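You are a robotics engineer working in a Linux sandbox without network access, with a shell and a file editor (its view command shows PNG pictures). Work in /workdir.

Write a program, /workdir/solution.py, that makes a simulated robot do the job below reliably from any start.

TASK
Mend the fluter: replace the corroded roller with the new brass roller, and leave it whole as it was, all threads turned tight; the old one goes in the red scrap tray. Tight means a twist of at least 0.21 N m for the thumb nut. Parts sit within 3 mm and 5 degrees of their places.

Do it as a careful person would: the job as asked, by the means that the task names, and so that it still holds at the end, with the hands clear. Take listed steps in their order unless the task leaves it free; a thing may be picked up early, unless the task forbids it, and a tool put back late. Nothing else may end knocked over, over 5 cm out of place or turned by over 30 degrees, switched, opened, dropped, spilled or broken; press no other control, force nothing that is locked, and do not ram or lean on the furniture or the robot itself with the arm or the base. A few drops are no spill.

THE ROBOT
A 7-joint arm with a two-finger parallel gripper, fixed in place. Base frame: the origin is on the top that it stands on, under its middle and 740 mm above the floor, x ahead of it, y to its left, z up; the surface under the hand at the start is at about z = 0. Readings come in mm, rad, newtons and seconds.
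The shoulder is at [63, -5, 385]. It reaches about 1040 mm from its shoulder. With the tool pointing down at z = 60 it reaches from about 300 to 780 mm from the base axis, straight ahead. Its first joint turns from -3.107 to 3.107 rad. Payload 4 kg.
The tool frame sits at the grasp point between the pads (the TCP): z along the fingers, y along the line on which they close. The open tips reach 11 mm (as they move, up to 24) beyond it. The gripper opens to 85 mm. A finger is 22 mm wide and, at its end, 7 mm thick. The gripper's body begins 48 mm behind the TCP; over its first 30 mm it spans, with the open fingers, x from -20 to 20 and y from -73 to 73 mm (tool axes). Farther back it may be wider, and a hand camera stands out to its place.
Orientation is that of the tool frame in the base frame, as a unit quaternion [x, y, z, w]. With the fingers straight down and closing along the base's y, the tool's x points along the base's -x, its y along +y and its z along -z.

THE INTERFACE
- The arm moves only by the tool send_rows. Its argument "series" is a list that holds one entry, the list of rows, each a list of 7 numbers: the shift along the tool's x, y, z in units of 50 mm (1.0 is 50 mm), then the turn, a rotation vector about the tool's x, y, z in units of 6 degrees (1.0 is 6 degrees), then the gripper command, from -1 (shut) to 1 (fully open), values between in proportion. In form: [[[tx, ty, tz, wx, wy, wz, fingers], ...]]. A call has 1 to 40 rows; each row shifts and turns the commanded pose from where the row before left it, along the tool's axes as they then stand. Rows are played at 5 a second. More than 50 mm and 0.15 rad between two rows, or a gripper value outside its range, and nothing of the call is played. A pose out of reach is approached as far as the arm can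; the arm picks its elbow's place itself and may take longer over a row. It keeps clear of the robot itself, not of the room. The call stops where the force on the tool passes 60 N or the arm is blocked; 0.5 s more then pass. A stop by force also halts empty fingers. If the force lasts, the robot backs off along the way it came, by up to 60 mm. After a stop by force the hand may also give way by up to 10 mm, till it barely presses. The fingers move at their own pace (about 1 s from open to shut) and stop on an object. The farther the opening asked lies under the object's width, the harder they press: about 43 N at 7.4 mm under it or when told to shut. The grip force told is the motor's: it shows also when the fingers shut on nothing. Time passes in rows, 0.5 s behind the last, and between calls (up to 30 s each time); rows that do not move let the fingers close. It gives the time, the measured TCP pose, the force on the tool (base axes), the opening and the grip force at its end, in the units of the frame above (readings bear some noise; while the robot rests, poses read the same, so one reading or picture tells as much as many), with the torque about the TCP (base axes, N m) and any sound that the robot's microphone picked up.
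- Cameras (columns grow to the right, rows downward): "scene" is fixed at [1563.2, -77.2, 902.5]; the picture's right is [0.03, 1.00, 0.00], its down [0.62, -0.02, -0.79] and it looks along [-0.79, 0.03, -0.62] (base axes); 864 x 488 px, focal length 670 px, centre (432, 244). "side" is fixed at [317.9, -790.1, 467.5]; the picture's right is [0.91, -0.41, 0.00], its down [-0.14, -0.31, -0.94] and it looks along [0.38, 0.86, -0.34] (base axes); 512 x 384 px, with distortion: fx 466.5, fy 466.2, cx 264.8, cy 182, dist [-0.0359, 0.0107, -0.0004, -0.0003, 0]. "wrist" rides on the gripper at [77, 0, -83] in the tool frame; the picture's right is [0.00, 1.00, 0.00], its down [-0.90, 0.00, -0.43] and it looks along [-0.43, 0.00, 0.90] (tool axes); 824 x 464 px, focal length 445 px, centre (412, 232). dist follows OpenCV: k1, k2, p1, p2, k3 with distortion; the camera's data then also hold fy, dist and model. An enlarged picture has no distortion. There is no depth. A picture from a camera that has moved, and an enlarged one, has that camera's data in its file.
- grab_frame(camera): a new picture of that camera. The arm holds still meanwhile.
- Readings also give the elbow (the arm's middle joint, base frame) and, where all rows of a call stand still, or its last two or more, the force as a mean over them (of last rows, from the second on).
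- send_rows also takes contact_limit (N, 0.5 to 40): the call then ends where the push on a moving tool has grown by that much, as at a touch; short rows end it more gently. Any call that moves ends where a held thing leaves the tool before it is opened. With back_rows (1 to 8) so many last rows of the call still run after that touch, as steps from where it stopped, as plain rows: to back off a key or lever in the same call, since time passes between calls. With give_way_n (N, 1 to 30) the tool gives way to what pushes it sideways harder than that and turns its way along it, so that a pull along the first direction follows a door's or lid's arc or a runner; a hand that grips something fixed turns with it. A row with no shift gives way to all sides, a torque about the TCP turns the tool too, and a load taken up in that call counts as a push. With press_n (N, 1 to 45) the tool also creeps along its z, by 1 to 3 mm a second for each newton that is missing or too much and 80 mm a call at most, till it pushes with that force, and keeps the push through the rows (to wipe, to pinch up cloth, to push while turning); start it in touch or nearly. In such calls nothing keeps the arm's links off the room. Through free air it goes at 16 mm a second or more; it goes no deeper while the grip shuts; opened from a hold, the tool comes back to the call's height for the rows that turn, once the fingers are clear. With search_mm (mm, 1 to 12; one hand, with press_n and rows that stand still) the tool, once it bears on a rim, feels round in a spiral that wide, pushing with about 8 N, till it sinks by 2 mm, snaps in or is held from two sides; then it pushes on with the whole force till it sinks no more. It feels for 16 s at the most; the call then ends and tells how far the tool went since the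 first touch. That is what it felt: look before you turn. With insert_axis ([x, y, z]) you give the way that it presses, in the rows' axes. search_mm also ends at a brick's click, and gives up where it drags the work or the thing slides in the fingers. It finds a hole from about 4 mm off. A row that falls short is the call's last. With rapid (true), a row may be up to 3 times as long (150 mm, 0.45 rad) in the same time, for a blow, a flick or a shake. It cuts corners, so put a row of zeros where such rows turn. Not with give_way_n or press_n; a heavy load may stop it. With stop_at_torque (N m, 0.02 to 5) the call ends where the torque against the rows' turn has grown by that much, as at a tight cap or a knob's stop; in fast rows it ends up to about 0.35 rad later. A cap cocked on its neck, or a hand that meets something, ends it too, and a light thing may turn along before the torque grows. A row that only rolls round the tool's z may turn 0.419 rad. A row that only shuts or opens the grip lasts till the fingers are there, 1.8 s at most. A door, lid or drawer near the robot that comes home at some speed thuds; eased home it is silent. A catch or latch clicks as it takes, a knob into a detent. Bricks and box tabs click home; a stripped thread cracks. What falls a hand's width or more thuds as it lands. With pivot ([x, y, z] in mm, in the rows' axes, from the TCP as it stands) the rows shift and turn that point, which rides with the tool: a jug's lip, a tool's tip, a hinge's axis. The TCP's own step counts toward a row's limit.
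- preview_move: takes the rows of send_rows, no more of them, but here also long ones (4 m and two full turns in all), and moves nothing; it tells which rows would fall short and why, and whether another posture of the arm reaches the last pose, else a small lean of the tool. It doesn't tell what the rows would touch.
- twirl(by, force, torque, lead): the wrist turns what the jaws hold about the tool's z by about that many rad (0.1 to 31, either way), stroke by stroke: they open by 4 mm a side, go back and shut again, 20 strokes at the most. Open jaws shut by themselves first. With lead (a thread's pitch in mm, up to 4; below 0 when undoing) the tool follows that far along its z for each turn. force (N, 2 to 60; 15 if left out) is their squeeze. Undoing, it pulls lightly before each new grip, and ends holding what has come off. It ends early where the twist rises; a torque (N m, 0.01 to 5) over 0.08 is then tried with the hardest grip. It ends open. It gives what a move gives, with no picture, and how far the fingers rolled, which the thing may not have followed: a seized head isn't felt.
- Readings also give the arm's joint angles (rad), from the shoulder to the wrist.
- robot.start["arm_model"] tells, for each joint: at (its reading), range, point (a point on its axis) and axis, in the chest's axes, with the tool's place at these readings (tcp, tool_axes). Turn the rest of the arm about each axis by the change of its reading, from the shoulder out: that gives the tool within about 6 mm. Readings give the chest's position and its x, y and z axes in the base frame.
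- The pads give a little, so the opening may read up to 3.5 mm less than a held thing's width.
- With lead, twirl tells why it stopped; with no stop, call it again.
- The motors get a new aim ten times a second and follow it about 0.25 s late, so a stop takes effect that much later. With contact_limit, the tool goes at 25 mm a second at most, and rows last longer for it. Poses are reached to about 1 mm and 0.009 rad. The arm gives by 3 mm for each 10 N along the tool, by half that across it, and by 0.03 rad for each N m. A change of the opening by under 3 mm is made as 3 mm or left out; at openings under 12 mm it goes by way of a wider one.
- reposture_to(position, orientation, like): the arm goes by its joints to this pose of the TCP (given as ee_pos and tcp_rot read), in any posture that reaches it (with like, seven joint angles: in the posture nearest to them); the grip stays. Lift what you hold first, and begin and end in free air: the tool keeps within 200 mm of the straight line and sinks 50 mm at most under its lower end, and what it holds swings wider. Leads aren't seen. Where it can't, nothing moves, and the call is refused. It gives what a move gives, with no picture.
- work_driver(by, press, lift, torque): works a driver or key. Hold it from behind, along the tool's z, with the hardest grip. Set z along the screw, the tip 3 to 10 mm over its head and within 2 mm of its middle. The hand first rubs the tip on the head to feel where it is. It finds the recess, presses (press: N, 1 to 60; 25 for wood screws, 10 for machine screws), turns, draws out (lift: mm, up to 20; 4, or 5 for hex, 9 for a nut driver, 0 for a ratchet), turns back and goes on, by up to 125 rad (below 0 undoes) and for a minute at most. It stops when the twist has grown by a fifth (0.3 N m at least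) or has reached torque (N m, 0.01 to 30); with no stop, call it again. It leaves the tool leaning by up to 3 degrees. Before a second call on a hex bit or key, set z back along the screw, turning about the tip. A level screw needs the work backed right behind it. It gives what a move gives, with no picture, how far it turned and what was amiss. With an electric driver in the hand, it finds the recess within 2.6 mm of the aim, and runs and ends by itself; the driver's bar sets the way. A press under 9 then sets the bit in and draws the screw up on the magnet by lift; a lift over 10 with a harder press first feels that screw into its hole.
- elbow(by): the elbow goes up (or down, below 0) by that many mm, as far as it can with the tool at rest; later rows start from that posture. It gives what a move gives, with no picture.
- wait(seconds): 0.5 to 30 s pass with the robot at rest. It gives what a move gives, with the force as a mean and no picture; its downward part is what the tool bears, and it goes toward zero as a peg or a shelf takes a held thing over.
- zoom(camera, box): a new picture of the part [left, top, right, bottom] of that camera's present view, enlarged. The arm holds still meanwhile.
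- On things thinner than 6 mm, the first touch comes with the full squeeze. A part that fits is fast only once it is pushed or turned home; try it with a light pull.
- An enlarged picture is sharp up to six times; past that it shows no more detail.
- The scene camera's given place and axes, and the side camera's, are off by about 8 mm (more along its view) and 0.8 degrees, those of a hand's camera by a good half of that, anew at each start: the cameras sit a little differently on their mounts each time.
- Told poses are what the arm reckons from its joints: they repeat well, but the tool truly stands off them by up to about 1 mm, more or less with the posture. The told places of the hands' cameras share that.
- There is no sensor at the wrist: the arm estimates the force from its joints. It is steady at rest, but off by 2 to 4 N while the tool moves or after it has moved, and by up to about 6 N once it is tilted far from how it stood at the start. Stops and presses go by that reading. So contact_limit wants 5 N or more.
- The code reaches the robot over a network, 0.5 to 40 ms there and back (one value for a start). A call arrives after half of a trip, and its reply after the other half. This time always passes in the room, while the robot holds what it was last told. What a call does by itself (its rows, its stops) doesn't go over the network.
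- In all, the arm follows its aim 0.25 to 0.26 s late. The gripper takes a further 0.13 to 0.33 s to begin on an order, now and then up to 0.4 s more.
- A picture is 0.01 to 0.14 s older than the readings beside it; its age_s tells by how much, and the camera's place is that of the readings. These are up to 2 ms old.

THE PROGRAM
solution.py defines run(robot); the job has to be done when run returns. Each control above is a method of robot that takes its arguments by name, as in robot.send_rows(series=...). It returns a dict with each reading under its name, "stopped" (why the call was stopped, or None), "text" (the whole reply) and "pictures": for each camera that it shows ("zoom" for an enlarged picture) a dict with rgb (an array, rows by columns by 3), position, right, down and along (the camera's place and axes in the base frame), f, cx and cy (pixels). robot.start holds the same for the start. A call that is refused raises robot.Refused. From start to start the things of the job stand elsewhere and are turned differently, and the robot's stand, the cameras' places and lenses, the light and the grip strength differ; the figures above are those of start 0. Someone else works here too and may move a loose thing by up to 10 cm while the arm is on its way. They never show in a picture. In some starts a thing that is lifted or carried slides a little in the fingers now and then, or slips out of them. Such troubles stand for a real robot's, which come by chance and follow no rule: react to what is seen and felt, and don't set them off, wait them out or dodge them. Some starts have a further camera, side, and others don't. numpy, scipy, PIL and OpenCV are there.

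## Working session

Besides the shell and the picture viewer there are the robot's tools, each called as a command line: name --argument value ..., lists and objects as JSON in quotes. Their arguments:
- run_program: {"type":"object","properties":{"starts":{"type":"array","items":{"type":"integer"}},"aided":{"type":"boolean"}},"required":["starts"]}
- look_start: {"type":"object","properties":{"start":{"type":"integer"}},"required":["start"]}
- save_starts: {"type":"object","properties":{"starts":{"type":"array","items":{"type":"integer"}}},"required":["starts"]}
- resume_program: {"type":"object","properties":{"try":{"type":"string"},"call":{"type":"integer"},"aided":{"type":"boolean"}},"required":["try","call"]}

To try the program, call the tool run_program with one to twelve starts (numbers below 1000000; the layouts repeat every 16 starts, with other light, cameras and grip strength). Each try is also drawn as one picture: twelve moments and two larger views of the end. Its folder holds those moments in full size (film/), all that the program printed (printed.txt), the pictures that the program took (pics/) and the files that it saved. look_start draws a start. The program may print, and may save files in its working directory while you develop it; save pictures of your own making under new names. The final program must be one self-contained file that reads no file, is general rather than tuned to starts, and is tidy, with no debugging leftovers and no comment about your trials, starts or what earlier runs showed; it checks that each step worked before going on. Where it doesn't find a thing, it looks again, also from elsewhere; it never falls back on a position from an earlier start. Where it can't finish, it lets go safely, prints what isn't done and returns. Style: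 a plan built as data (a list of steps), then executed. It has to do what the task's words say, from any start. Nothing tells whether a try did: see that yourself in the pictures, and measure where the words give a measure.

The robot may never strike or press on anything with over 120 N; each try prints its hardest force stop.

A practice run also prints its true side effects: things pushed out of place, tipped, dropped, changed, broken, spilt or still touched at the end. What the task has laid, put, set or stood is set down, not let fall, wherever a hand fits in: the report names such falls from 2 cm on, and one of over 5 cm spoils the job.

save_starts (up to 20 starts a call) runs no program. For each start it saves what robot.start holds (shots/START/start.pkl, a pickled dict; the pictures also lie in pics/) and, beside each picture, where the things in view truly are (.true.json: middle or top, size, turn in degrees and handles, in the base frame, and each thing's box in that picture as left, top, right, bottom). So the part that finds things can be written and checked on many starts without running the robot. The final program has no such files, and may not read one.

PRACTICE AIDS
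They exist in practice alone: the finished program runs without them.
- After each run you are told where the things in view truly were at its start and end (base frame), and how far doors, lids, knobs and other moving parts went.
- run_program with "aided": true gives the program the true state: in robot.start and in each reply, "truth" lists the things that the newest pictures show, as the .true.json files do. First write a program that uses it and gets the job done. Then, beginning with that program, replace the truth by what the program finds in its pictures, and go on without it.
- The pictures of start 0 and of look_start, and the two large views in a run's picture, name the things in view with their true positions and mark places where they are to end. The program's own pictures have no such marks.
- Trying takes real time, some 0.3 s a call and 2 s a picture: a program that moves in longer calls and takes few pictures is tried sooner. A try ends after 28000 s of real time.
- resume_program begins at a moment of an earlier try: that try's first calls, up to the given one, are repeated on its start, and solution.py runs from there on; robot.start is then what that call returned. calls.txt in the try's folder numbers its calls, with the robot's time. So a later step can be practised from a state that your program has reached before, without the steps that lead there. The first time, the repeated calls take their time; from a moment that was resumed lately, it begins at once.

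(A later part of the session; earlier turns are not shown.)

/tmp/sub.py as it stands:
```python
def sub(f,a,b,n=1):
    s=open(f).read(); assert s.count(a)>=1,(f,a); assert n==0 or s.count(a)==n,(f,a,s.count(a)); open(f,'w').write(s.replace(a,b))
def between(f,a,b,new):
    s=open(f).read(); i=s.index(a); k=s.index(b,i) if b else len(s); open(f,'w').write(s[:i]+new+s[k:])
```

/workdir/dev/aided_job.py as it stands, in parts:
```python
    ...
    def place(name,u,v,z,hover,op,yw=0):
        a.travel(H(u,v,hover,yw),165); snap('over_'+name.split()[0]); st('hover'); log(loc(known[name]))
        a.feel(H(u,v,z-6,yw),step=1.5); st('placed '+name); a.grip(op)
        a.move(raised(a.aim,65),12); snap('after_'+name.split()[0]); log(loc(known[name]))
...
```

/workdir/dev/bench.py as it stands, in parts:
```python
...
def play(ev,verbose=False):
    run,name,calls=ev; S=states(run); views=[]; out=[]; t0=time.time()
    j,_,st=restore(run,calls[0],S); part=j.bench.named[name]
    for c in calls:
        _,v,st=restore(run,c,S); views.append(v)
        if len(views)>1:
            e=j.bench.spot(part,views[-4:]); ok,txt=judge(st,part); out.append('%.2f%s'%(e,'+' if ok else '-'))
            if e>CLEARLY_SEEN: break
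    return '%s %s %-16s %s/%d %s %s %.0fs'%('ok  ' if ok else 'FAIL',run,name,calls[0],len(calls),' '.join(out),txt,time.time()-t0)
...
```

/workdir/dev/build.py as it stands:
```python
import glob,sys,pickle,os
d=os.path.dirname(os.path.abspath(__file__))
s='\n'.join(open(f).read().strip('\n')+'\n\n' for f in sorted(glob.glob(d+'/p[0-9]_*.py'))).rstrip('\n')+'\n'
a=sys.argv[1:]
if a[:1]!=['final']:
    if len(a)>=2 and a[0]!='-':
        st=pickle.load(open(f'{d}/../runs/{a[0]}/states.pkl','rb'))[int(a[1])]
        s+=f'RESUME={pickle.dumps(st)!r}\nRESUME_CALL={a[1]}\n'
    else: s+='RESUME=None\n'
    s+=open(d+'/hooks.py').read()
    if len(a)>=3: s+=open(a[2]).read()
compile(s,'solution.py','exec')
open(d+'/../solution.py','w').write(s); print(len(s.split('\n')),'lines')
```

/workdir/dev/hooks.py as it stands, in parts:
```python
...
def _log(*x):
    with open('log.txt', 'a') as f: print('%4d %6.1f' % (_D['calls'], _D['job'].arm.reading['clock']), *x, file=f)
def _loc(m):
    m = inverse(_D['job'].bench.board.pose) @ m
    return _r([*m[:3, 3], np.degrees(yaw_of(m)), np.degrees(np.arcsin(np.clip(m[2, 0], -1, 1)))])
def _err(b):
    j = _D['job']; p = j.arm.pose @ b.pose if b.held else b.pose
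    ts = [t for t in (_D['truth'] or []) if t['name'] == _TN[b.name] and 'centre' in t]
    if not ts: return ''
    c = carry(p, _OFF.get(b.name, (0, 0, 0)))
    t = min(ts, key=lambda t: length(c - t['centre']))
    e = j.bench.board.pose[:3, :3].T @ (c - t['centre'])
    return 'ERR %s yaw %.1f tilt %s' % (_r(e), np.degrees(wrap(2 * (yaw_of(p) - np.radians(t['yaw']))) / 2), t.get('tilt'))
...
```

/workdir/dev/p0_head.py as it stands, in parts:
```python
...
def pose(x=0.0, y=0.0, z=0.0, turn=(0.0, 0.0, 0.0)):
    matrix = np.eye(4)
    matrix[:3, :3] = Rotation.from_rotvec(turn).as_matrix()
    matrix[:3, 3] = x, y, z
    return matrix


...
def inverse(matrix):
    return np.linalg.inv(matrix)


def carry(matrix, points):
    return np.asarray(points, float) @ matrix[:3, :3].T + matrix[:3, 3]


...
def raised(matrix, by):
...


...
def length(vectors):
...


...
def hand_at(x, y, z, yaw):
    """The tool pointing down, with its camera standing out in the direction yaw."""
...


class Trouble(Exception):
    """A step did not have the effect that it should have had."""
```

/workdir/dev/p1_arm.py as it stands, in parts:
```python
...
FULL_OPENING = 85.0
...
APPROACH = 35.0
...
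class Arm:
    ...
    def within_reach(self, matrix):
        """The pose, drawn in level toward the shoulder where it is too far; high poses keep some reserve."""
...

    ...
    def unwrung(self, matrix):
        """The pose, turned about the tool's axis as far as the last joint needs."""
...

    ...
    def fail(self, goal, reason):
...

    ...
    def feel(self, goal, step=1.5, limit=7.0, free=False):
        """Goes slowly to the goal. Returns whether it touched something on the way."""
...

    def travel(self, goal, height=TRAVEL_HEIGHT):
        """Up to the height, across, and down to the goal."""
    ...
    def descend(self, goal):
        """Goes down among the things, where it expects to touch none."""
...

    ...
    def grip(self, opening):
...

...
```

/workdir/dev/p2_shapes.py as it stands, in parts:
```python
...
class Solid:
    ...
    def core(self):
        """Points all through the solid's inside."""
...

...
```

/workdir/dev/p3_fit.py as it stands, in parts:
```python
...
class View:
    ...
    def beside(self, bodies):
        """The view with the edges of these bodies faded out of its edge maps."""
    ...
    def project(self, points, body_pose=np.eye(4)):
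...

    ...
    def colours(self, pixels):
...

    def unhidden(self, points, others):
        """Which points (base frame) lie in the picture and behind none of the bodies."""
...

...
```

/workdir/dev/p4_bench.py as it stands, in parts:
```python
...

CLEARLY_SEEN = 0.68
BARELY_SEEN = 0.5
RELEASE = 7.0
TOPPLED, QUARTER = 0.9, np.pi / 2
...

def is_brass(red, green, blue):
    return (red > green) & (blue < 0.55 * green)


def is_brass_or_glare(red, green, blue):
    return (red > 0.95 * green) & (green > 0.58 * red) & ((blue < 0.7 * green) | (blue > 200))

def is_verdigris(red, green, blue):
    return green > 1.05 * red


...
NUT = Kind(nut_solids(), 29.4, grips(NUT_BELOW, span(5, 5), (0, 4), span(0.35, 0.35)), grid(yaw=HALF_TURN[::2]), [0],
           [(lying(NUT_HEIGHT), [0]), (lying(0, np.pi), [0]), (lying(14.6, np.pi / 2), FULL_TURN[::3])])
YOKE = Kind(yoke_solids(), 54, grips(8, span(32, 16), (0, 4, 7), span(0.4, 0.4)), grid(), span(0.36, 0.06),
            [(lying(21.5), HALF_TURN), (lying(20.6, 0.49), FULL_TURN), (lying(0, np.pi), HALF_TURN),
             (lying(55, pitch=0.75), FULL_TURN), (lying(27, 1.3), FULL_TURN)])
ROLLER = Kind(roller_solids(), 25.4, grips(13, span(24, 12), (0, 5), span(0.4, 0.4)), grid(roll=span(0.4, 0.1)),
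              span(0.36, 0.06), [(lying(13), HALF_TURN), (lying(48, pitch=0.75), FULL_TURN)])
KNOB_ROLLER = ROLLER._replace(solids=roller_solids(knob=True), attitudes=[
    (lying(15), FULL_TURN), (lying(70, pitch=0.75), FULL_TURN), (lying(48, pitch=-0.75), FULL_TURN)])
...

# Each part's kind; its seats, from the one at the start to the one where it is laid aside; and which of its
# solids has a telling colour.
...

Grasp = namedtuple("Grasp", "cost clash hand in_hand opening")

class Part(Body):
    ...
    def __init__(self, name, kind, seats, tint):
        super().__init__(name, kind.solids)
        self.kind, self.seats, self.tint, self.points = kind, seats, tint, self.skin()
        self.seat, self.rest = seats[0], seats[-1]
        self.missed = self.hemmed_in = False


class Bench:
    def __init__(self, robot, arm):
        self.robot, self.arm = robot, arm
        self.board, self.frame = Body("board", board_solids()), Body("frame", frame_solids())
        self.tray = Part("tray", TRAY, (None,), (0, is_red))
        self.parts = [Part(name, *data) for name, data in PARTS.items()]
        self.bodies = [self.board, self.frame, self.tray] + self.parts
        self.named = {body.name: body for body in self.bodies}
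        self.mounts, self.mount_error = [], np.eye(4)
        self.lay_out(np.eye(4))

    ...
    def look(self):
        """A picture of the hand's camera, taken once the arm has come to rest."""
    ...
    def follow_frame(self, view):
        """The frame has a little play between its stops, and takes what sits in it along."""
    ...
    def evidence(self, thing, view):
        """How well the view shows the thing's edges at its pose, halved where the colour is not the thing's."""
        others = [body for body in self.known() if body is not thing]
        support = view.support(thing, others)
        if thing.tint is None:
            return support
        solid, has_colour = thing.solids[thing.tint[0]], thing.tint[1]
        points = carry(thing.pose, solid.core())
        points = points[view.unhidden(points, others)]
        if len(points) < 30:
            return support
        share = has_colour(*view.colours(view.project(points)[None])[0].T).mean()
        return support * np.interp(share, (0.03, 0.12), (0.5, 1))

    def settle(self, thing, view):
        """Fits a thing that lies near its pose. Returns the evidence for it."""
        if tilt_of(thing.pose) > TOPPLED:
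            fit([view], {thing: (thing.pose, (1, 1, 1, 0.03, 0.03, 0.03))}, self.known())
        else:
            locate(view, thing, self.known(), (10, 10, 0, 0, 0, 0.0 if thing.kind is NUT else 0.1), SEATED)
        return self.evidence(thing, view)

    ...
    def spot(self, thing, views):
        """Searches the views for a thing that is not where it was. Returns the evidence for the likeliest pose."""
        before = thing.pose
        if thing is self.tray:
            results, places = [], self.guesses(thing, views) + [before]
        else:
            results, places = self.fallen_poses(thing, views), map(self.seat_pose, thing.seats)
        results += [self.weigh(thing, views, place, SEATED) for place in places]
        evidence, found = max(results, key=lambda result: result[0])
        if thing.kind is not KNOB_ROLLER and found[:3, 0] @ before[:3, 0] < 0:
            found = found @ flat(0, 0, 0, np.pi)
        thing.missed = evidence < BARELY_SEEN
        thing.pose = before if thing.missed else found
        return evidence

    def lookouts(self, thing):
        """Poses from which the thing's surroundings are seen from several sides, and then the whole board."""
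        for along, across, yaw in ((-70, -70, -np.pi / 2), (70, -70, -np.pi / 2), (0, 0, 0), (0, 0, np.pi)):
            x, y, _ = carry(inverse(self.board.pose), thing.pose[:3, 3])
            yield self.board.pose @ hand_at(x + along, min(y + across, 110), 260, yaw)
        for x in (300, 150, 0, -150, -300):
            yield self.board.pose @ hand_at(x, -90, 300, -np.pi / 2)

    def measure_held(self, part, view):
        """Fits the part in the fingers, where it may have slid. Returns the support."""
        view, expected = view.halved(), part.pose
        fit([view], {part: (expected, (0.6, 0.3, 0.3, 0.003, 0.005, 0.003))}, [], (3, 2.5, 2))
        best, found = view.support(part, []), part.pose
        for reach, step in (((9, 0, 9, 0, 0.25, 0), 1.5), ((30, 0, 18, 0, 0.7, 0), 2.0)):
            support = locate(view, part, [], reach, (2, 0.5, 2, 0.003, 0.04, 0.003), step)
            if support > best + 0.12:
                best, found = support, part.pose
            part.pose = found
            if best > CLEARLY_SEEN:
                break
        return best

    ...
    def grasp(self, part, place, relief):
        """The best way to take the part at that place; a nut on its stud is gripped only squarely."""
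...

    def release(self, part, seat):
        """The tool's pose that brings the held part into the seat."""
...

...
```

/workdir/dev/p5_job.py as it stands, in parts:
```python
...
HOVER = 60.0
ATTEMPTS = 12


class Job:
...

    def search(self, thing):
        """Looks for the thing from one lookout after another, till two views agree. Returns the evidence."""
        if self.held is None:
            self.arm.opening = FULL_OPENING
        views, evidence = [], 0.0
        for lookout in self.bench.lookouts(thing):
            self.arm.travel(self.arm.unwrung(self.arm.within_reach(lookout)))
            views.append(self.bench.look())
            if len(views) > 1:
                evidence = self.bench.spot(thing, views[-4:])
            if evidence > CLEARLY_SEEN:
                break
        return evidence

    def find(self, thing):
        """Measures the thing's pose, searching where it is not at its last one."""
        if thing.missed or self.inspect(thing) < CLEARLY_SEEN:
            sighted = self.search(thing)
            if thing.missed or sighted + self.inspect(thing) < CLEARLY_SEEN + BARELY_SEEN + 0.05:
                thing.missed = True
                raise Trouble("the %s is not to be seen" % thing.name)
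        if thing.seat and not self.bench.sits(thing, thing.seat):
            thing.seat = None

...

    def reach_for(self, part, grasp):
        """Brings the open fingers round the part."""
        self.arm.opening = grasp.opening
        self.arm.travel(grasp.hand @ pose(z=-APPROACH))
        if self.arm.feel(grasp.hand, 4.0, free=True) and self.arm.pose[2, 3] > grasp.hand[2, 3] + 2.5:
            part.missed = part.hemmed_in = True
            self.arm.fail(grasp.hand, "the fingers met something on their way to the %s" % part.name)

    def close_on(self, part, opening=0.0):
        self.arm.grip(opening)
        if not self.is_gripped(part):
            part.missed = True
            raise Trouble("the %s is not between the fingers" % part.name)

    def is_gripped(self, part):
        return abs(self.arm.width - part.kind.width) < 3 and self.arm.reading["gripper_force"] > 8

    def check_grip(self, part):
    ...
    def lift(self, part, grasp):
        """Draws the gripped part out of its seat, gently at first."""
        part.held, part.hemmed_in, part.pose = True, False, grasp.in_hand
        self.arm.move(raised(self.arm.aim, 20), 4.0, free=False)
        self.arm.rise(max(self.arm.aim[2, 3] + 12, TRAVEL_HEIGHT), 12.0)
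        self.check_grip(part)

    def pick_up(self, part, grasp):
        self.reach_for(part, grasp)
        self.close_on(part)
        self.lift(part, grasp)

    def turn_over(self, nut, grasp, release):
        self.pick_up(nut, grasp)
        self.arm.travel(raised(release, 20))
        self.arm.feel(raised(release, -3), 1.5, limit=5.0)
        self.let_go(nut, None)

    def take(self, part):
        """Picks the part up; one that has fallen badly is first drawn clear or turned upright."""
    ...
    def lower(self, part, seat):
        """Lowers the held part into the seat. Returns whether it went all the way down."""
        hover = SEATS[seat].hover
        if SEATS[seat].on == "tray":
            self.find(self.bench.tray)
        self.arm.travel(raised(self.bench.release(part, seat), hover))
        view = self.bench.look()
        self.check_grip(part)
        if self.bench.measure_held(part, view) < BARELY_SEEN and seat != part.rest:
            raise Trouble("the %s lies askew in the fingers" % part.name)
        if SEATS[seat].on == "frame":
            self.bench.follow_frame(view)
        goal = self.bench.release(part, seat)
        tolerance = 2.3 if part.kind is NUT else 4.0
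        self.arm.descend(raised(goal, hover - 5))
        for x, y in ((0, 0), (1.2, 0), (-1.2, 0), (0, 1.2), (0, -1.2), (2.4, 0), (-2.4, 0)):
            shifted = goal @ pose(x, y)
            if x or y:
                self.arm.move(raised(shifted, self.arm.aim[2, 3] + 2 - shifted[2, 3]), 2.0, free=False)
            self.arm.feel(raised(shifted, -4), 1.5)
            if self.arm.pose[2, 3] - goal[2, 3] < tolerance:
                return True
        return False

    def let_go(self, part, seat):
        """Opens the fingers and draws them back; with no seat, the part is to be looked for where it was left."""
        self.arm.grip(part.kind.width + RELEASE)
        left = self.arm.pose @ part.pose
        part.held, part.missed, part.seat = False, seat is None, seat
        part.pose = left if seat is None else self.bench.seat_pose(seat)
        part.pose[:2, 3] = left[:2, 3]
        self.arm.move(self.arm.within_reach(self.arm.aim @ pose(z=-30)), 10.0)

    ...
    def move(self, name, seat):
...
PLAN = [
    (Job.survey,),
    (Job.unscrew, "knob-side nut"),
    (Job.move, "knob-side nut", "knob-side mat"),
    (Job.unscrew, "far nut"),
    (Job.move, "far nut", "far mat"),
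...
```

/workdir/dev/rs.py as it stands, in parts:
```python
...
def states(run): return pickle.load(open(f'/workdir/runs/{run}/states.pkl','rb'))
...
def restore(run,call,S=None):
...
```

```bash
cd /workdir/dev; mkdir -p old4; cp p*.py hooks.py old4/; cat > /tmp/e1.py <<'EOF'
import sys; sys.path.insert(0,'/tmp')
from sub import *
B='/workdir/dev/p4_bench.py'; J='/workdir/dev/p5_job.py'
between(B,'def is_brass(red','def is_verdigris','''def is_brass(red, green, blue):
    return (red > 0.95 * green) & (green > 0.5 * red) & ((blue < 0.5 * green) | (green > 190))


''')
sub(B,'''CLEARLY_SEEN = 0.68
BARELY_SEEN = 0.5
''','''SURELY_SEEN, CLEARLY_SEEN, BARELY_SEEN = 0.8, 0.68, 0.5
''')
between(B,"# Each part's kind; its seats",'Grasp = namedtuple','''# Which of a thing's solids has a telling colour, and the share of it that shows that colour at the least.
Tint = namedtuple("Tint", "solid test share")
BRASS = Tint(0, is_brass, 0.45)

# Each part's kind, its seats from the one at the start to the one where it is laid aside, and its tint.
PARTS = {
    "knob-side nut": (NUT, ("knob-side stud", "knob-side mat"), BRASS),
    "far nut": (NUT, ("far stud", "far mat"), BRASS),
    "yoke": (YOKE, ("top of the frame", "bars"), None),
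    "top roller": (KNOB_ROLLER, ("upper bearings", "left cradle"), Tint(-1, is_red, 0.12)),
    "corroded roller": (ROLLER, ("lower bearings", "right cradle"), Tint(0, is_verdigris, 0.12)),
    "brass roller": (ROLLER, ("spare's cradle", "lower bearings", "spare's cradle"), BRASS),
}

''')
sub(B,'(None,), (0, is_red))','(None,), Tint(0, is_red, 0.12))')
between(B,'        solid, has_colour = thing','    def settle','''        points = carry(thing.pose, thing.solids[thing.tint.solid].core())
        points = points[view.unhidden(points, others)]
        if len(points) < 30:
            return support
        share = thing.tint.test(*view.colours(view.project(points)[None])[0].T).mean()
        return support * np.interp(share / thing.tint.share, (0.25, 1), (0.5, 1))

''')
sub(B,'''        self.missed = self.hemmed_in = False

''','''        self.missed = self.hemmed_in = False
        self.tried_in_vain = []

    def doubt(self, place):
        """What speaks against a place at which the fingers have not got hold of the part."""
        return 0.08 * min(sum(length(place[:3, 3] - tried[:3, 3]) < 15 for tried in self.tried_in_vain), 2)

''')
sub(B,'''        evidence, found = max(results, key=lambda result: result[0])
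        if thing.kind is not KNOB''','''        evidence, found = max(((evidence - thing.doubt(found), found) for evidence, found in results),
                              key=lambda result: result[0])
        if thing.kind is not KNOB''')
between(B,'    def lookouts(self','    def measure_held','''    def lookouts(self, thing):
        """Poses from which the thing's surroundings are seen from several sides, and then the whole board."""
        x, y, _ = carry(inverse(self.board.pose), thing.pose[:3, 3])
        near = [hand_at(x + along, min(y + across, 110), 260, yaw)
                for along, across, yaw in ((-70, -70, -QUARTER), (70, -70, -QUARTER), (0, 0, 0), (0, 0, np.pi))]
        front = [hand_at(along, -90, 300, -QUARTER) for along in (300, 150, 0, -150, -300)]
        back = [hand_at(-60, 90, 260, np.pi), hand_at(60, 90, 260, 0)]
        return self.board.pose @ np.array(near + front + back)

''')
between(J,'    def search(self','    def find(self','''    def search(self, thing):
        """Looks for the thing from one lookout after another, till the views agree. Returns the evidence."""
        if self.held is None:
            self.arm.opening = FULL_OPENING
        views, evidence = [], 0.0
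        for lookout in self.bench.lookouts(thing):
            self.arm.travel(self.arm.unwrung(self.arm.within_reach(lookout)))
            views.append(self.bench.look())
            if len(views) > 1:
                evidence = self.bench.spot(thing, views)
            if evidence > (SURELY_SEEN if len(views) < 4 else CLEARLY_SEEN):
                break
        return evidence

''')
between(J,'    def reach_for(self','    def is_gripped','''    def reach_for(self, part, grasp):
        """Brings the open fingers round the part."""
        if grasp.cost > HOPELESS:
            raise Trouble("the hand cannot get at the %s" % part.name)
        self.arm.opening = grasp.opening
        self.arm.travel(grasp.hand @ pose(z=-APPROACH))
        if self.arm.feel(grasp.hand, 4.0, free=True) and self.arm.pose[2, 3] > grasp.hand[2, 3] + 2.5:
            part.missed = part.hemmed_in = True
            self.arm.fail(grasp.hand, "the fingers met something on their way to the %s" % part.name)

    def close_on(self, part, opening=0.0):
        self.arm.grip(opening)
        if not self.is_gripped(part):
            part.missed = True
            raise Trouble("the %s is not between the fingers" % part.name)

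''')
sub(J,'''        part.held, part.hemmed_in, part.pose = True, False, grasp.in_hand
''','''        part.held, part.hemmed_in, part.tried_in_vain, part.pose = True, False, [], grasp.in_hand
''')
sub(J,'''        self.reach_for(part, grasp)
        self.close_on(part)
        self.lift(part, grasp)
''','''        try:
            self.reach_for(part, grasp)
            self.close_on(part)
        except Trouble:
            part.missed = True
            part.tried_in_vain.append(part.pose)
            raise
        self.lift(part, grasp)
''')
sub(J,'''ATTEMPTS = 12
''','''HOPELESS = 100.0
NUDGES = [pose(radius * np.cos(angle), radius * np.sin(angle))
          for ring in (1.4, 2.6) for radius, angle in [(0, 0), *product([ring], np.radians([0, 180, 60, 240, 120, 300]))]]
ATTEMPTS = 12
''')
between(J,'''        goal = self.bench.release(part, seat)
        tolerance''','    def let_go','''        goal = self.bench.release(part, seat)
        self.arm.descend(raised(goal, hover - 5))
        return self.feel_into(goal, *((0.5, 2.3) if seat.endswith("stud") else (4.0, 4.0)))

    def feel_into(self, goal, surely_in, possibly_in):
        """Touches down at and round the goal, till the held part sinks deep enough, or clearly deeper than beside."""
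        heights = []
        for nudge in NUDGES:
            if heights:
                self.arm.move(raised(goal @ nudge, heights[-1] + 4), 3.0, free=False)
            self.arm.feel(raised(goal @ nudge, -4), 1.5)
            heights.append(self.arm.pose[2, 3] - goal[2, 3])
            if heights[-1] < np.clip(max(heights) - 1.8, surely_in, possibly_in):
                return True
        return False

''')
EOF
python3 /tmp/e1.py; sed -i 's/e=j.bench.spot(part,views\[-4:\])/e=j.bench.spot(part,views)/; s/if e>CLEARLY_SEEN: break/if e>(SURELY_SEEN if len(views)<4 else CLEARLY_SEEN): break/' bench.py; python3 build.py; cat lib.py | head -20; time OMP_NUM_THREADS=1 timeout 570 python3 bench.py '^02[012]' > /tmp/b_new.txt; cat /tmp/b_new.txt | cut -c1-140
```

```text
1803 lines
import sys,os,glob
_d=os.path.dirname(os.path.abspath(__file__))
for _f in sorted(glob.glob(_d+'/p[0-9]_*.py')): exec(compile(open(_f).read(),_f,'exec'))
from ld import ld,sheet
np.set_printoptions(suppress=True,linewidth=170,precision=2)
def draw(view,bodies,others,sc=1,reach=2):
    im=cv2.resize(np.clip(view.image,0,255).astype(np.uint8),None,fx=sc,fy=sc,interpolation=cv2.INTER_CUBIC)
    for b in bodies:
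        _,_,px,n=view.outline(b,others); o,s=view.edges_near(px,n,reach)
        for p,oo,ss in zip(px,o,s):
            c=(0,255,255) if ss>0 and abs(oo)<1.5 else (255,0,255)
            cv2.circle(im,tuple(int(round(x)) for x in ((p+0.5)*sc-0.5)*16),16,c,-1,cv2.LINE_AA,4)
    return im
ok   020_start0 corroded roller  171/2 0.93+ err 1.0 tilt 0/13 at [ 0. -0. 46.] 4s
ok   020_start0 brass roller     223/2 0.84+ err 0.8 tilt 0/13 at [ 0. -0. 46.] 5s
ok   020_start0 knob-side nut    305/9 0.89+ err 1.1 tilt 90/90 at [ 44. 104.  24.] 4s
ok   020_start0 knob-side nut    340/7 0.89+ err 1.5 tilt 90/90 at [ 44. 104.  24.] 5s
ok   020_start0 knob-side nut    375/2 0.98+ err 1.2 tilt 0/0 at [ 54. 123.  16.] 4s
ok   020_start0 far nut          457/2 0.99+ err 1.4 tilt 0/0 at [-51.  87.  16.] 4s
ok   020_start1 knob-side nut    65/2 0.95+ err 0.9 tilt 0/0 at [ 47. 107.  16.] 4s
ok   020_start1 knob-side nut    292/2 0.96+ err 0.4 tilt 0/0 at [ 79. 102.  16.] 4s
ok   020_start10 far nut          117/2 0.97+ err 1.9 tilt 0/0 at [-49. 110.  16.] 4s
ok   020_start10 yoke             158/3 0.89+ err 1.0 tilt 13/13 at [ -1.  -0. 102.] 11s
ok   020_start10 corroded roller  226/2 0.87+ err 0.7 tilt 0/4 at [167.  56.  22.] 4s
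ok   020_start14 knob-side nut    58/2 0.96+ err 0.8 tilt 0/0 at [44. 99. 16.] 4s
ok   020_start14 yoke             149/5 0.94+ err 0.5 tilt 46/47 at [-104.    5.   61.] 10s
ok   020_start15 top roller       151/2 0.87+ err 1.4 tilt 3/53 at [-129.   65.   25.] 7s
ok   020_start15 knob-side nut    281/2 0.99+ err 2.3 tilt 0/0 at [12. 85. 16.] 4s
ok   020_start20 far nut          116/2 0.96+ err 0.8 tilt 0/0 at [-43. 107.  16.] 4s
ok   020_start20 yoke             156/4 0.85+ err 0.9 tilt 4/5 at [-160.   -2.   32.] 10s
ok   020_start20 top roller       272/2 0.91+ err 1.0 tilt 10/16 at [-124.   48.   31.] 7s
ok   020_start3 far nut          110/2 0.94+ err 0.4 tilt 180/180 at [-50.  93.  16.] 5s
ok   020_start9 far nut          111/2 0.97+ err 0.3 tilt 0/0 at [-46. 104.  16.] 4s
ok   020_start9 yoke             151/2 0.85+ err 1.8 tilt 4/4 at [-35.  -7.  87.] 10s
ok   020_start9 top roller       194/2 0.89+ err 2.9 tilt 0/132 at [-79. 155.  21.] 8s
ok   020_start9 brass roller     266/2 0.91+ err 1.0 tilt 0/13 at [224.  -5.  33.] 4s
ok   020_start9 yoke             330/3 0.89+ err 1.0 tilt 3/3 at [-186.   -6.   23.] 11s
ok   020_start9 knob-side nut    374/2 0.94+ err 0.5 tilt 0/0 at [ 62. 100.  16.] 4s
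ok   020_start9 far nut          446/2 0.89+ err 3.1 tilt 0/0 at [-70. 186.   7.] 4s
ok   021_start14 knob-side nut    58/2 0.97+ err 1.4 tilt 0/0 at [ 60.   6. 106.] 5s
FAIL 021_start14 far nut          129/2 0.89- err 4.8 tilt 33/131 at [-64. 164.  16.] 5s
ok   021_start14 far nut          146/2 0.99+ err 1.6 tilt 180/180 at [-62. 155.   7.] 4s
FAIL 021_start14 far nut          163/2 0.97- unseen 5s
FAIL 021_start14 far nut          182/2 0.96- unseen 4s
FAIL 021_start14 far nut          212/2 0.97- unseen 5s
FAIL 021_start14 far nut          231/2 0.96- unseen 5s
FAIL 021_start14 far nut          250/2 0.99- unseen 4s
ok   021_start14 far nut          269/2 0.99+ err 1.7 tilt 180/180 at [-86. 155.   7.] 4s
ok   021_start14 far nut          288/2 0.98+ err 2.1 tilt 180/180 at [-95. 155.   7.] 4s
ok   021_start14 far nut          307/2 0.99+ err 1.5 tilt 180/180 at [-85. 155.   7.] 5s
ok   021_start14 far nut          324/2 0.99+ err 1.6 tilt 180/180 at [-85. 155.   7.] 5s
FAIL 021_start14 far nut          343/2 0.97- unseen 5s
FAIL 021_start14 far nut          362/2 0.99- unseen 4s
ok   021_start14 far nut          381/2 1.00+ err 2.4 tilt 180/180 at [-93. 155.   7.] 5s
ok   021_start17 knob-side nut    59/2 0.99+ err 0.5 tilt 0/0 at [ 45. 103.  16.] 4s
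ok   021_start17 yoke             153/2 0.97+ err 0.9 tilt 0/0 at [-235.   -0.   23.] 10s
ok   021_start17 yoke             297/2 0.93+ err 1.2 tilt 0/0 at [ 0. -1. 88.] 11s
ok   021_start17 knob-side nut    336/2 0.99+ err 1.2 tilt 180/180 at [ 5. 83. 16.] 5s
ok   021_start17 knob-side nut    355/2 0.95+ err 1.3 tilt 180/180 at [-3. 82. 16.] 5s
ok   021_start17 knob-side nut    376/2 0.87+ err 1.0 tilt 90/90 at [ 42. 105.  24.] 4s
ok   021_start17 knob-side nut    399/2 0.98+ err 1.4 tilt 0/0 at [ 89. 104.  16.] 4s
ok   021_start17 far nut          481/2 0.96+ err 0.7 tilt 0/0 at [-55.  16. 114.] 5s
ok   021_start18 knob-side nut    60/2 0.96+ err 1.7 tilt 0/0 at [ 43. 106.  16.] 4s
ok   021_start18 far nut          133/2 0.96+ err 0.4 tilt 0/0 at [-44. 104.  16.] 4s
ok   021_start18 yoke             179/2 0.93+ err 1.1 tilt 0/0 at [-234.   -6.   23.] 10s
ok   021_start18 top roller       220/2 0.88+ err 0.5 tilt 3/50 at [-87. 126.  25.] 8s
ok   021_start18 brass roller     288/2 0.93+ err 1.2 tilt 0/13 at [226.  -5.  33.] 4s
ok   021_start18 yoke             352/4 0.52- 0.85+ err 0.5 tilt 1/1 at [-150.    0.   35.] 21s
ok   021_start23 yoke             130/2 0.92+ err 1.0 tilt 0/3 at [-193.   -5.   23.] 11s
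ok   021_start23 yoke             263/2 0.95+ err 2.1 tilt 45/45 at [-108.    3.   59.] 11s
ok   021_start23 knob-side nut    305/2 0.95+ err 1.5 tilt 180/180 at [58. 66. 16.] 4s
ok   021_start23 knob-side nut    322/2 0.95+ err 1.2 tilt 180/180 at [58. 66. 16.] 4s
ok   021_start23 knob-side nut    339/2 0.97+ err 0.8 tilt 180/180 at [58. 66. 16.] 4s
ok   021_start23 knob-side nut    356/2 0.97+ err 1.8 tilt 180/180 at [58. 66. 16.] 4s
ok   021_start23 knob-side nut    373/2 0.98+ err 0.6 tilt 180/180 at [58. 66. 16.] 5s
ok   021_start23 knob-side nut    390/2 0.95+ err 0.8 tilt 180/180 at [58. 66. 16.] 5s
ok   021_start23 knob-side nut    407/2 0.95+ err 1.0 tilt 180/180 at [58. 66. 16.] 4s
ok   021_start23 knob-side nut    424/2 0.97+ err 1.3 tilt 180/180 at [58. 66. 16.] 4s
ok   021_start23 knob-side nut    441/2 0.95+ err 1.6 tilt 180/180 at [58. 66. 16.] 5s
ok   021_start23 knob-side nut    458/2 0.96+ err 0.9 tilt 180/180 at [58. 66. 16.] 5s
ok   021_start23 knob-side nut    475/2 0.97+ err 1.7 tilt 180/180 at [58. 66. 16.] 5s
ok   021_start23 knob-side nut    492/2 0.96+ err 1.8 tilt 180/180 at [58. 66. 16.] 5s
ok   021_start23 knob-side nut    515/2 0.91+ err 1.0 tilt 90/90 at [ 47. 105.  24.] 4s
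ok   021_start23 knob-side nut    536/2 0.99+ err 1.4 tilt 0/0 at [ 92. 106.  16.] 5s
ok   021_start23 knob-side nut    556/2 0.95+ err 1.1 tilt 0/0 at [ 85. 101.  16.] 5s
ok   021_start24 corroded roller  175/3 0.41- 0.78+ err 2.2 tilt 0/174 at [ 201. -112.   26.] 9s
ok   021_start24 knob-side nut    287/2 0.97+ err 0.9 tilt 0/0 at [ 0. 92. 16.] 4s
ok   021_start24 knob-side nut    308/2 0.98+ err 1.7 tilt 0/0 at [ 1. 94. 16.] 4s
ok   021_start24 far nut          412/2 0.97+ err 0.6 tilt 0/0 at [-56.  17. 114.] 5s
ok   021_start26 yoke             119/2 0.90+ err 1.6 tilt 0/0 at [ 0.  2. 88.] 11s
ok   021_start26 yoke             138/2 0.90+ err 0.8 tilt 0/0 at [ 0.  2. 88.] 12s
ok   021_start26 corroded roller  203/2 0.82+ err 1.6 tilt 0/138 at [159.  64.  22.] 4s
ok   021_start26 yoke             317/2 0.92+ err 1.5 tilt 0/0 at [-0.  1. 88.] 11s
ok   021_start26 knob-side nut    341/2 0.97+ err 1.9 tilt 0/0 at [ 65.  11. 106.] 5s
ok   021_start26 far nut          422/2 0.95+ err 2.5 tilt 0/0 at [-48. 111.  16.] 4s
ok   021_start3 yoke             148/2 0.92+ err 0.8 tilt 3/3 at [-183.   -3.   23.] 11s
ok   021_start3 top roller       190/2 0.83+ err 0.8 tilt 3/52 at [-132.   65.   25.] 7s
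ok   021_start3 brass roller     257/2 0.93+ err 0.5 tilt 0/13 at [225.  -5.  33.] 4s
ok   021_start3 top roller       300/2 0.91+ err 0.7 tilt 0/68 at [-96. 123.  24.] 8s
ok   021_start3 yoke             343/2 0.95+ err 1.1 tilt 0/1 at [ 0.  1. 89.] 12s
ok   021_start3 far nut          435/2 0.86+ err 1.4 tilt 8/12 at [-60. 154.   8.] 4s
ok   021_start3 far nut          456/9 0.92+ err 1.9 tilt 51/49 at [-51.   9. 112.] 4s
ok   021_start3 far nut          491/6 0.85+ err 1.2 tilt 51/49 at [-51.   9. 112.] 5s
FAIL 021_start3 far nut          522/9 0.31- 0.23- 0.24- 0.33- 0.65+ 0.88- err 1.7 tilt 32/49 at [-51.   9. 112.] 44s
ok   021_start3 far nut          557/9 0.87+ err 2.0 tilt 51/49 at [-51.   9. 112.] 4s
ok   021_start3 far nut          592/9 0.85+ err 1.5 tilt 52/49 at [-51.   9. 112.] 5s
ok   021_start3 far nut          627/9 0.87+ err 1.0 tilt 51/49 at [-51.   9. 112.] 5s
FAIL 021_start3 far nut          662/9 0.87- err 0.9 tilt 33/49 at [-51.   9. 112.] 5s
ok   021_start9 knob-side nut    58/2 0.91+ err 1.8 tilt 180/180 at [57. 98. 16.] 5s
ok   021_start9 knob-side nut    79/2 0.84+ err 1.4 tilt 90/90 at [-89. 105.  24.] 4s
ok   021_start9 knob-side nut    102/2 0.97+ err 0.4 tilt 0/0 at [-92. 104.  16.] 4s
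ok   021_start9 yoke             195/2 0.88+ err 1.4 tilt 0/0 at [-0. -0. 88.] 11s
ok   021_start9 far nut          408/2 0.98+ err 0.9 tilt 0/0 at [-45. 107.  16.] 4s
ok   021_start9 far nut          426/2 0.97+ err 0.3 tilt 0/0 at [49. 86. 16.] 4s
ok   022_start0 far nut          112/2 1.00+ err 1.2 tilt 0/0 at [-45. 104.  16.] 4s
ok   022_start0 top roller       175/2 0.93+ err 1.0 tilt 0/11 at [ 8.  0. 72.] 7s
ok   022_start0 corroded roller  216/2 0.91+ err 0.7 tilt 0/13 at [ 0. -0. 46.] 4s
ok   022_start0 brass roller     274/3 0.61- 0.93+ err 1.0 tilt 24/27 at [ 1.  3. 73.] 9s
ok   022_start0 top roller       318/2 0.94+ err 1.1 tilt 0/13 at [-225.   94.   33.] 7s
ok   022_start10 knob-side nut    58/2 0.93+ err 0.3 tilt 0/0 at [ 52.  25. 106.] 5s
ok   022_start10 far nut          136/2 0.95+ err 0.5 tilt 0/0 at [-46. 107.  16.] 4s
ok   022_start10 yoke             179/2 0.93+ err 0.2 tilt 25/26 at [-121.  -41.   24.] 11s
ok   022_start10 yoke             199/2 0.90+ err 0.5 tilt 0/1 at [-116.  -39.   21.] 12s
ok   022_start10 yoke             233/2 0.88+ err 1.2 tilt 8/8 at [-209.    1.   28.] 12s
ok   022_start10 top roller       278/2 0.94+ err 1.1 tilt 0/10 at [ 7. -0. 72.] 7s
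ok   022_start10 brass roller     354/2 0.90+ err 0.4 tilt 0/13 at [225.  -4.  33.] 4s
ok   022_start10 brass roller     375/2 0.92+ err 0.6 tilt 0/90 at [ 0. -0. 46.] 5s
ok   022_start10 far nut          524/2 0.88+ err 0.5 tilt 24/20 at [-46.   4. 109.] 4s
ok   022_start12 knob-side nut    61/2 0.98+ err 1.0 tilt 0/0 at [ 43. 105.  16.] 4s
ok   022_start12 far nut          136/2 0.97+ err 0.9 tilt 0/0 at [-45. 104.  16.] 4s
ok   022_start12 far nut          154/2 1.00+ err 0.8 tilt 0/0 at [-91.  88.  16.] 5s
ok   022_start12 yoke             197/2 0.98+ err 1.5 tilt 0/0 at [-247.   -6.   23.] 11s
ok   022_start12 top roller       239/2 0.93+ err 1.4 tilt 0/9 at [-73. 138.  23.] 8s
ok   022_start12 brass roller     316/2 0.96+ err 0.5 tilt 0/116 at [225.  -4.  33.] 4s
ok   022_start12 top roller       359/2 0.96+ err 0.8 tilt 0/13 at [-225.   95.   33.] 6s
ok   022_start12 knob-side nut    421/2 0.99+ err 0.8 tilt 0/0 at [-46. 164.   7.] 5s
ok   022_start12 far nut          494/2 0.98+ err 1.6 tilt 0/0 at [36. 93. 16.] 4s
ok   022_start12 far nut          515/2 0.98+ err 1.5 tilt 0/0 at [35. 94. 16.] 4s
ok   022_start14 knob-side nut    59/2 0.96+ err 1.4 tilt 0/0 at [48. 90. 16.] 4s
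ok   022_start14 corroded roller  197/2 0.96+ err 1.7 tilt 0/34 at [173. -30.  22.] 4s
ok   022_start14 corroded roller  225/2 0.90+ err 1.0 tilt 0/116 at [172. -49.  22.] 5s
ok   022_start14 corroded roller  247/2 0.91+ err 1.2 tilt 0/75 at [173. -40.  22.] 4s
ok   022_start14 knob-side nut    392/2 0.98+ err 1.0 tilt 0/0 at [ 44. 106.  16.] 4s
ok   022_start18 knob-side nut    61/2 0.96+ err 1.3 tilt 0/0 at [ 44. 105.  16.] 4s
ok   022_start18 yoke             152/2 0.84+ err 1.0 tilt 173/173 at [-25. -85.  24.] 11s
ok   022_start18 yoke             165/2 0.94+ err 0.8 tilt 172/173 at [-25. -85.  24.] 10s
ok   022_start18 yoke             178/2 0.93+ err 0.7 tilt 171/173 at [-25. -85.  24.] 11s
ok   022_start18 yoke             191/2 0.93+ err 0.9 tilt 172/173 at [-25. -85.  24.] 10s
ok   022_start18 yoke             204/2 0.92+ err 1.1 tilt 172/173 at [-25. -85.  24.] 10s
ok   022_start18 yoke             217/2 0.93+ err 1.0 tilt 172/173 at [-25. -85.  24.] 11s
ok   022_start18 yoke             230/2 0.93+ err 0.7 tilt 171/173 at [-25. -85.  24.] 10s
ok   022_start18 yoke             243/2 0.92+ err 0.9 tilt 172/173 at [-25. -85.  24.] 10s
ok   022_start18 yoke             256/2 0.92+ err 1.0 tilt 172/173 at [-25. -85.  24.] 11s
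ok   022_start18 yoke             269/2 0.92+ err 1.0 tilt 172/173 at [-25. -85.  24.] 11s
ok   022_start18 yoke             282/2 0.93+ err 1.2 tilt 172/173 at [-25. -85.  24.] 11s
ok   022_start23 knob-side nut    61/2 0.99+ err 1.8 tilt 0/0 at [ 46. 122.  16.] 5s
ok   022_start23 far nut          132/2 0.89+ err 1.5 tilt 149/151 at [-78.  66.  22.] 5s
ok   022_start23 far nut          153/2 0.91+ err 1.4 tilt 151/150 at [-78.  65.  23.] 5s
ok   022_start23 far nut          176/2 0.99+ err 1.2 tilt 180/180 at [-93. 106.  16.] 5s
ok   022_start23 far nut          199/2 0.90+ err 1.4 tilt 90/90 at [-47. 112.  24.] 4s
ok   022_start23 far nut          218/2 0.98+ err 1.6 tilt 180/180 at [-29. 100.  16.] 5s
ok   022_start23 far nut          239/2 0.87+ err 2.1 tilt 90/90 at [-47. 124.  24.] 5s
ok   022_start23 far nut          260/2 0.98+ err 1.5 tilt 0/0 at [-47. 105.  16.] 5s
ok   022_start23 corroded roller  348/2 0.94+ err 1.0 tilt 0/4 at [291.  63.  22.] 4s
ok   022_start23 top roller       457/2 0.90+ err 1.0 tilt 4/98 at [-135.   72.   25.] 8s
ok   022_start23 yoke             500/2 0.97+ err 1.3 tilt 0/0 at [-222.   -5.   23.] 11s
ok   022_start23 knob-side nut    541/2 0.89+ err 2.2 tilt 90/90 at [-10. -67.  24.] 4s
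ok   022_start23 knob-side nut    560/2 0.98+ err 1.1 tilt 180/180 at [-30. -72.  16.] 5s
ok   022_start23 knob-side nut    581/2 0.98+ err 1.5 tilt 180/180 at [ 90. 105.  16.] 4s
ok   022_start23 knob-side nut    601/2 0.96+ err 1.7 tilt 180/180 at [ 89. 107.  16.] 4s
ok   022_start23 knob-side nut    624/2 0.92+ err 1.5 tilt 90/90 at [ 91. 105.  24.] 4s
ok   022_start23 knob-side nut    647/2 0.96+ err 2.2 tilt 0/0 at [115.  61.  16.] 4s
ok   022_start3 knob-side nut    59/2 0.96+ err 1.0 tilt 21/21 at [ 55.  -0. 108.] 5s
ok   022_start3 corroded roller  196/2 0.89+ err 0.9 tilt 0/167 at [149.  94.  22.] 4s
ok   022_start3 knob-side nut    321/2 0.79+ err 1.2 tilt 0/0 at [ 60. -93.  16.] 5s
ok   022_start3 far nut          403/2 0.97+ err 1.4 tilt 180/180 at [-82. 130.  16.] 4s
ok   022_start3 far nut          424/2 1.00+ err 0.2 tilt 180/180 at [-90. 104.  16.] 5s
ok   022_start3 far nut          448/2 0.89+ err 0.6 tilt 90/90 at [-93. 103.  24.] 4s
ok   022_start3 far nut          471/2 0.97+ err 2.2 tilt 0/0 at [-89. 106.  16.] 5s
ok   022_start5 far nut          116/2 0.98+ err 1.4 tilt 0/0 at [-44. 105.  16.] 5s
ok   022_start5 yoke             276/3 0.55- 0.90+ err 0.8 tilt 37/36 at [-110.  -35.   53.] 23s
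ok   022_start5 knob-side nut    323/2 0.94+ err 0.6 tilt 0/0 at [  39. -106.   16.] 4s
ok   022_start5 knob-side nut    342/2 0.93+ err 0.8 tilt 0/0 at [  40. -105.   16.] 5s
ok   022_start5 far nut          424/2 0.97+ err 1.6 tilt 0/0 at [-59.  94.  16.] 5s
ok   022_start5 far nut          442/2 0.96+ err 2.0 tilt 0/0 at [-130.   99.   16.] 5s
real	9m5.213s
user	17m53.968s
sys	0m5.060s
```

```bash
cd /workdir/dev; cat > /tmp/d6.py <<'EOF'
import sys; sys.path.insert(0,'/workdir/dev')
from rs import *
run='023_start37'; S=states(run); print([c for c in sorted(S) if 355<c<395])
for calls in ([361,364,367],[386,389]):
    j,_,st=restore(run,calls[0],S); part=j.bench.named['far nut']; views=[]
    for c in calls:
        _,v,st=restore(run,c,S); views.append(v)
        if len(views)>1:
            e=j.bench.spot(part,views); print(c,'%.2f'%e,part.missed,np.round((inverse(j.bench.board.pose)@part.pose)[:3,3]),part.pose[2,2])
EOF
OMP_NUM_THREADS=1 python3 /tmp/d6.py
```

```text
[361, 364, 367, 370, 382, 386, 389, 392]
364 0.36 True [-56.  16. 153.] 0.9999900024194145
367 0.32 True [-56.  16. 153.] 0.9999900024194145
389 0.37 True [ 196. -115.   54.] -0.03296955664356528
```

```bash
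cd /workdir/dev; cat > x_seat.py <<'EOF'

# experiment: how a nut seats on the stud
def _exp(self):
    nut = self.bench.named["knob-side nut"]; seat = "knob-side stud"
    self.find(nut); self.take(nut)
    for x, y, z in ((0, 0, 0), (0, 0, -2), (1.5, 0, 0), (0, 1.5, 0), (-1.5, -1.5, 0), (2, 2, -1.5), (-2.5, 1, -1.5), (0, -1, -2)):
        self.arm.travel(raised(self.bench.release(nut, seat), 32))
        view = self.bench.look(); self.bench.measure_held(nut, view); self.bench.follow_frame(view)
        goal = raised(self.bench.release(nut, seat) @ pose(x, y), z)
        self.arm.descend(raised(goal, 15))
        _log('EXP', x, y, z, self.feel_into(goal, 0.5, 2.3), _loc(self.arm.pose), _err(self.bench.frame))
        self.arm.move(raised(self.arm.aim, 12), 3.0, free=False)
_exp.__name__ = 'exp'
PLAN[11:] = [(_exp,)]
ATTEMPTS = 1
EOF
python3 build.py 014_start2 241 x_seat.py
```

```text
1819 lines
```

resume_program --try "014_start2" --call 241 --aided true

```text
start 2: the program ran to its end; ended at 453 s after 14 calls; force stops 0; side effects: fl nut1 on the floor; picture: runs/025_start2/film.png
truly, at the start (base frame, mm): new brass roller middle [476.0, 545.0, 33.0], turned 90.0 degrees; top roller middle [469.0, 329.0, 72.0], turned 90.0 degrees; green yoke middle [470.0, 320.0, 88.0], turned 90.0 degrees; thumb nut middle [453.0, 265.0, 106.0], turned 90.0 degrees; thumb nut middle [487.0, 375.0, 106.0], turned 90.0 degrees; corroded roller middle [470.0, 320.0, 46.0], turned 90.0 degrees; red scrap tray top [575.0, 545.0, 13.0], turned 90.0 degrees; fluter frame middle [470.0, 320.0, 60.0], turned 90.0 degrees; fluter work board middle [485.0, 320.0, 20.0], turned 90.0 degrees; fluter leaflet middle [212.0, 329.0, 133.0], turned 91.0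 degrees
truly, at the end (base frame, mm): new brass roller middle [471.0, 320.0, 46.0], turned 90.0 degrees; top roller middle [471.0, 330.0, 72.0], turned 90.0 degrees; green yoke middle [471.0, 320.0, 88.0], turned 90.0 degrees; thumb nut middle [365.0, 275.0, 16.0], turned 76.0 degrees; thumb nut middle [1262.0, 238.0, -725.0], turned 170.0 degrees; corroded roller middle [569.0, 545.0, 26.0], turned 90.0 degrees; red scrap tray top [575.0, 545.0, 13.0], turned 90.0 degrees; fluter frame middle [470.0, 320.0, 60.0], turned 90.0 degrees; fluter work board middle [485.0, 320.0, 20.0], turned 90.0 degrees; red scrap tray middle [575.0, 545.0, 22.0], turned 90.0 degrees; fluter leaflet middle [212.0, 329.0, 133.0], turned 91.0 degrees
Stopped: the part slipped out of the fingers. Not done:
  exp
```

```bash
cd /workdir; grep -E "EXP|feel|held|TROUBLE|CRASH" runs/025_start2/log.txt | cut -c1-150
```

```text
 243  437.4     feel False [46.8, 104.0, 94.8, -39.9, -0.1] goal z 95.0 [-0.8, 0.4, -1.2]
 246  440.1     feel False [46.9, 102.7, 69.7, -39.9, 0.0] goal z 70.0 [0.5, -0.8, -0.4]
 247  442.4     feel False [47.1, 102.5, 34.6, -39.9, -0.1] goal z 35.0 [-0.5, 0.2, 0.0]
 252  449.3    STOP stopped in row 1: the held thing left the tool; the commanded pose is now the measured one [0.2, -0.8, -1.8]
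 252  449.9 !! TROUBLE in look the part slipped out of the fingers [54.9, -18.1, 165.1, -50.0, 0.1] 0.0
```

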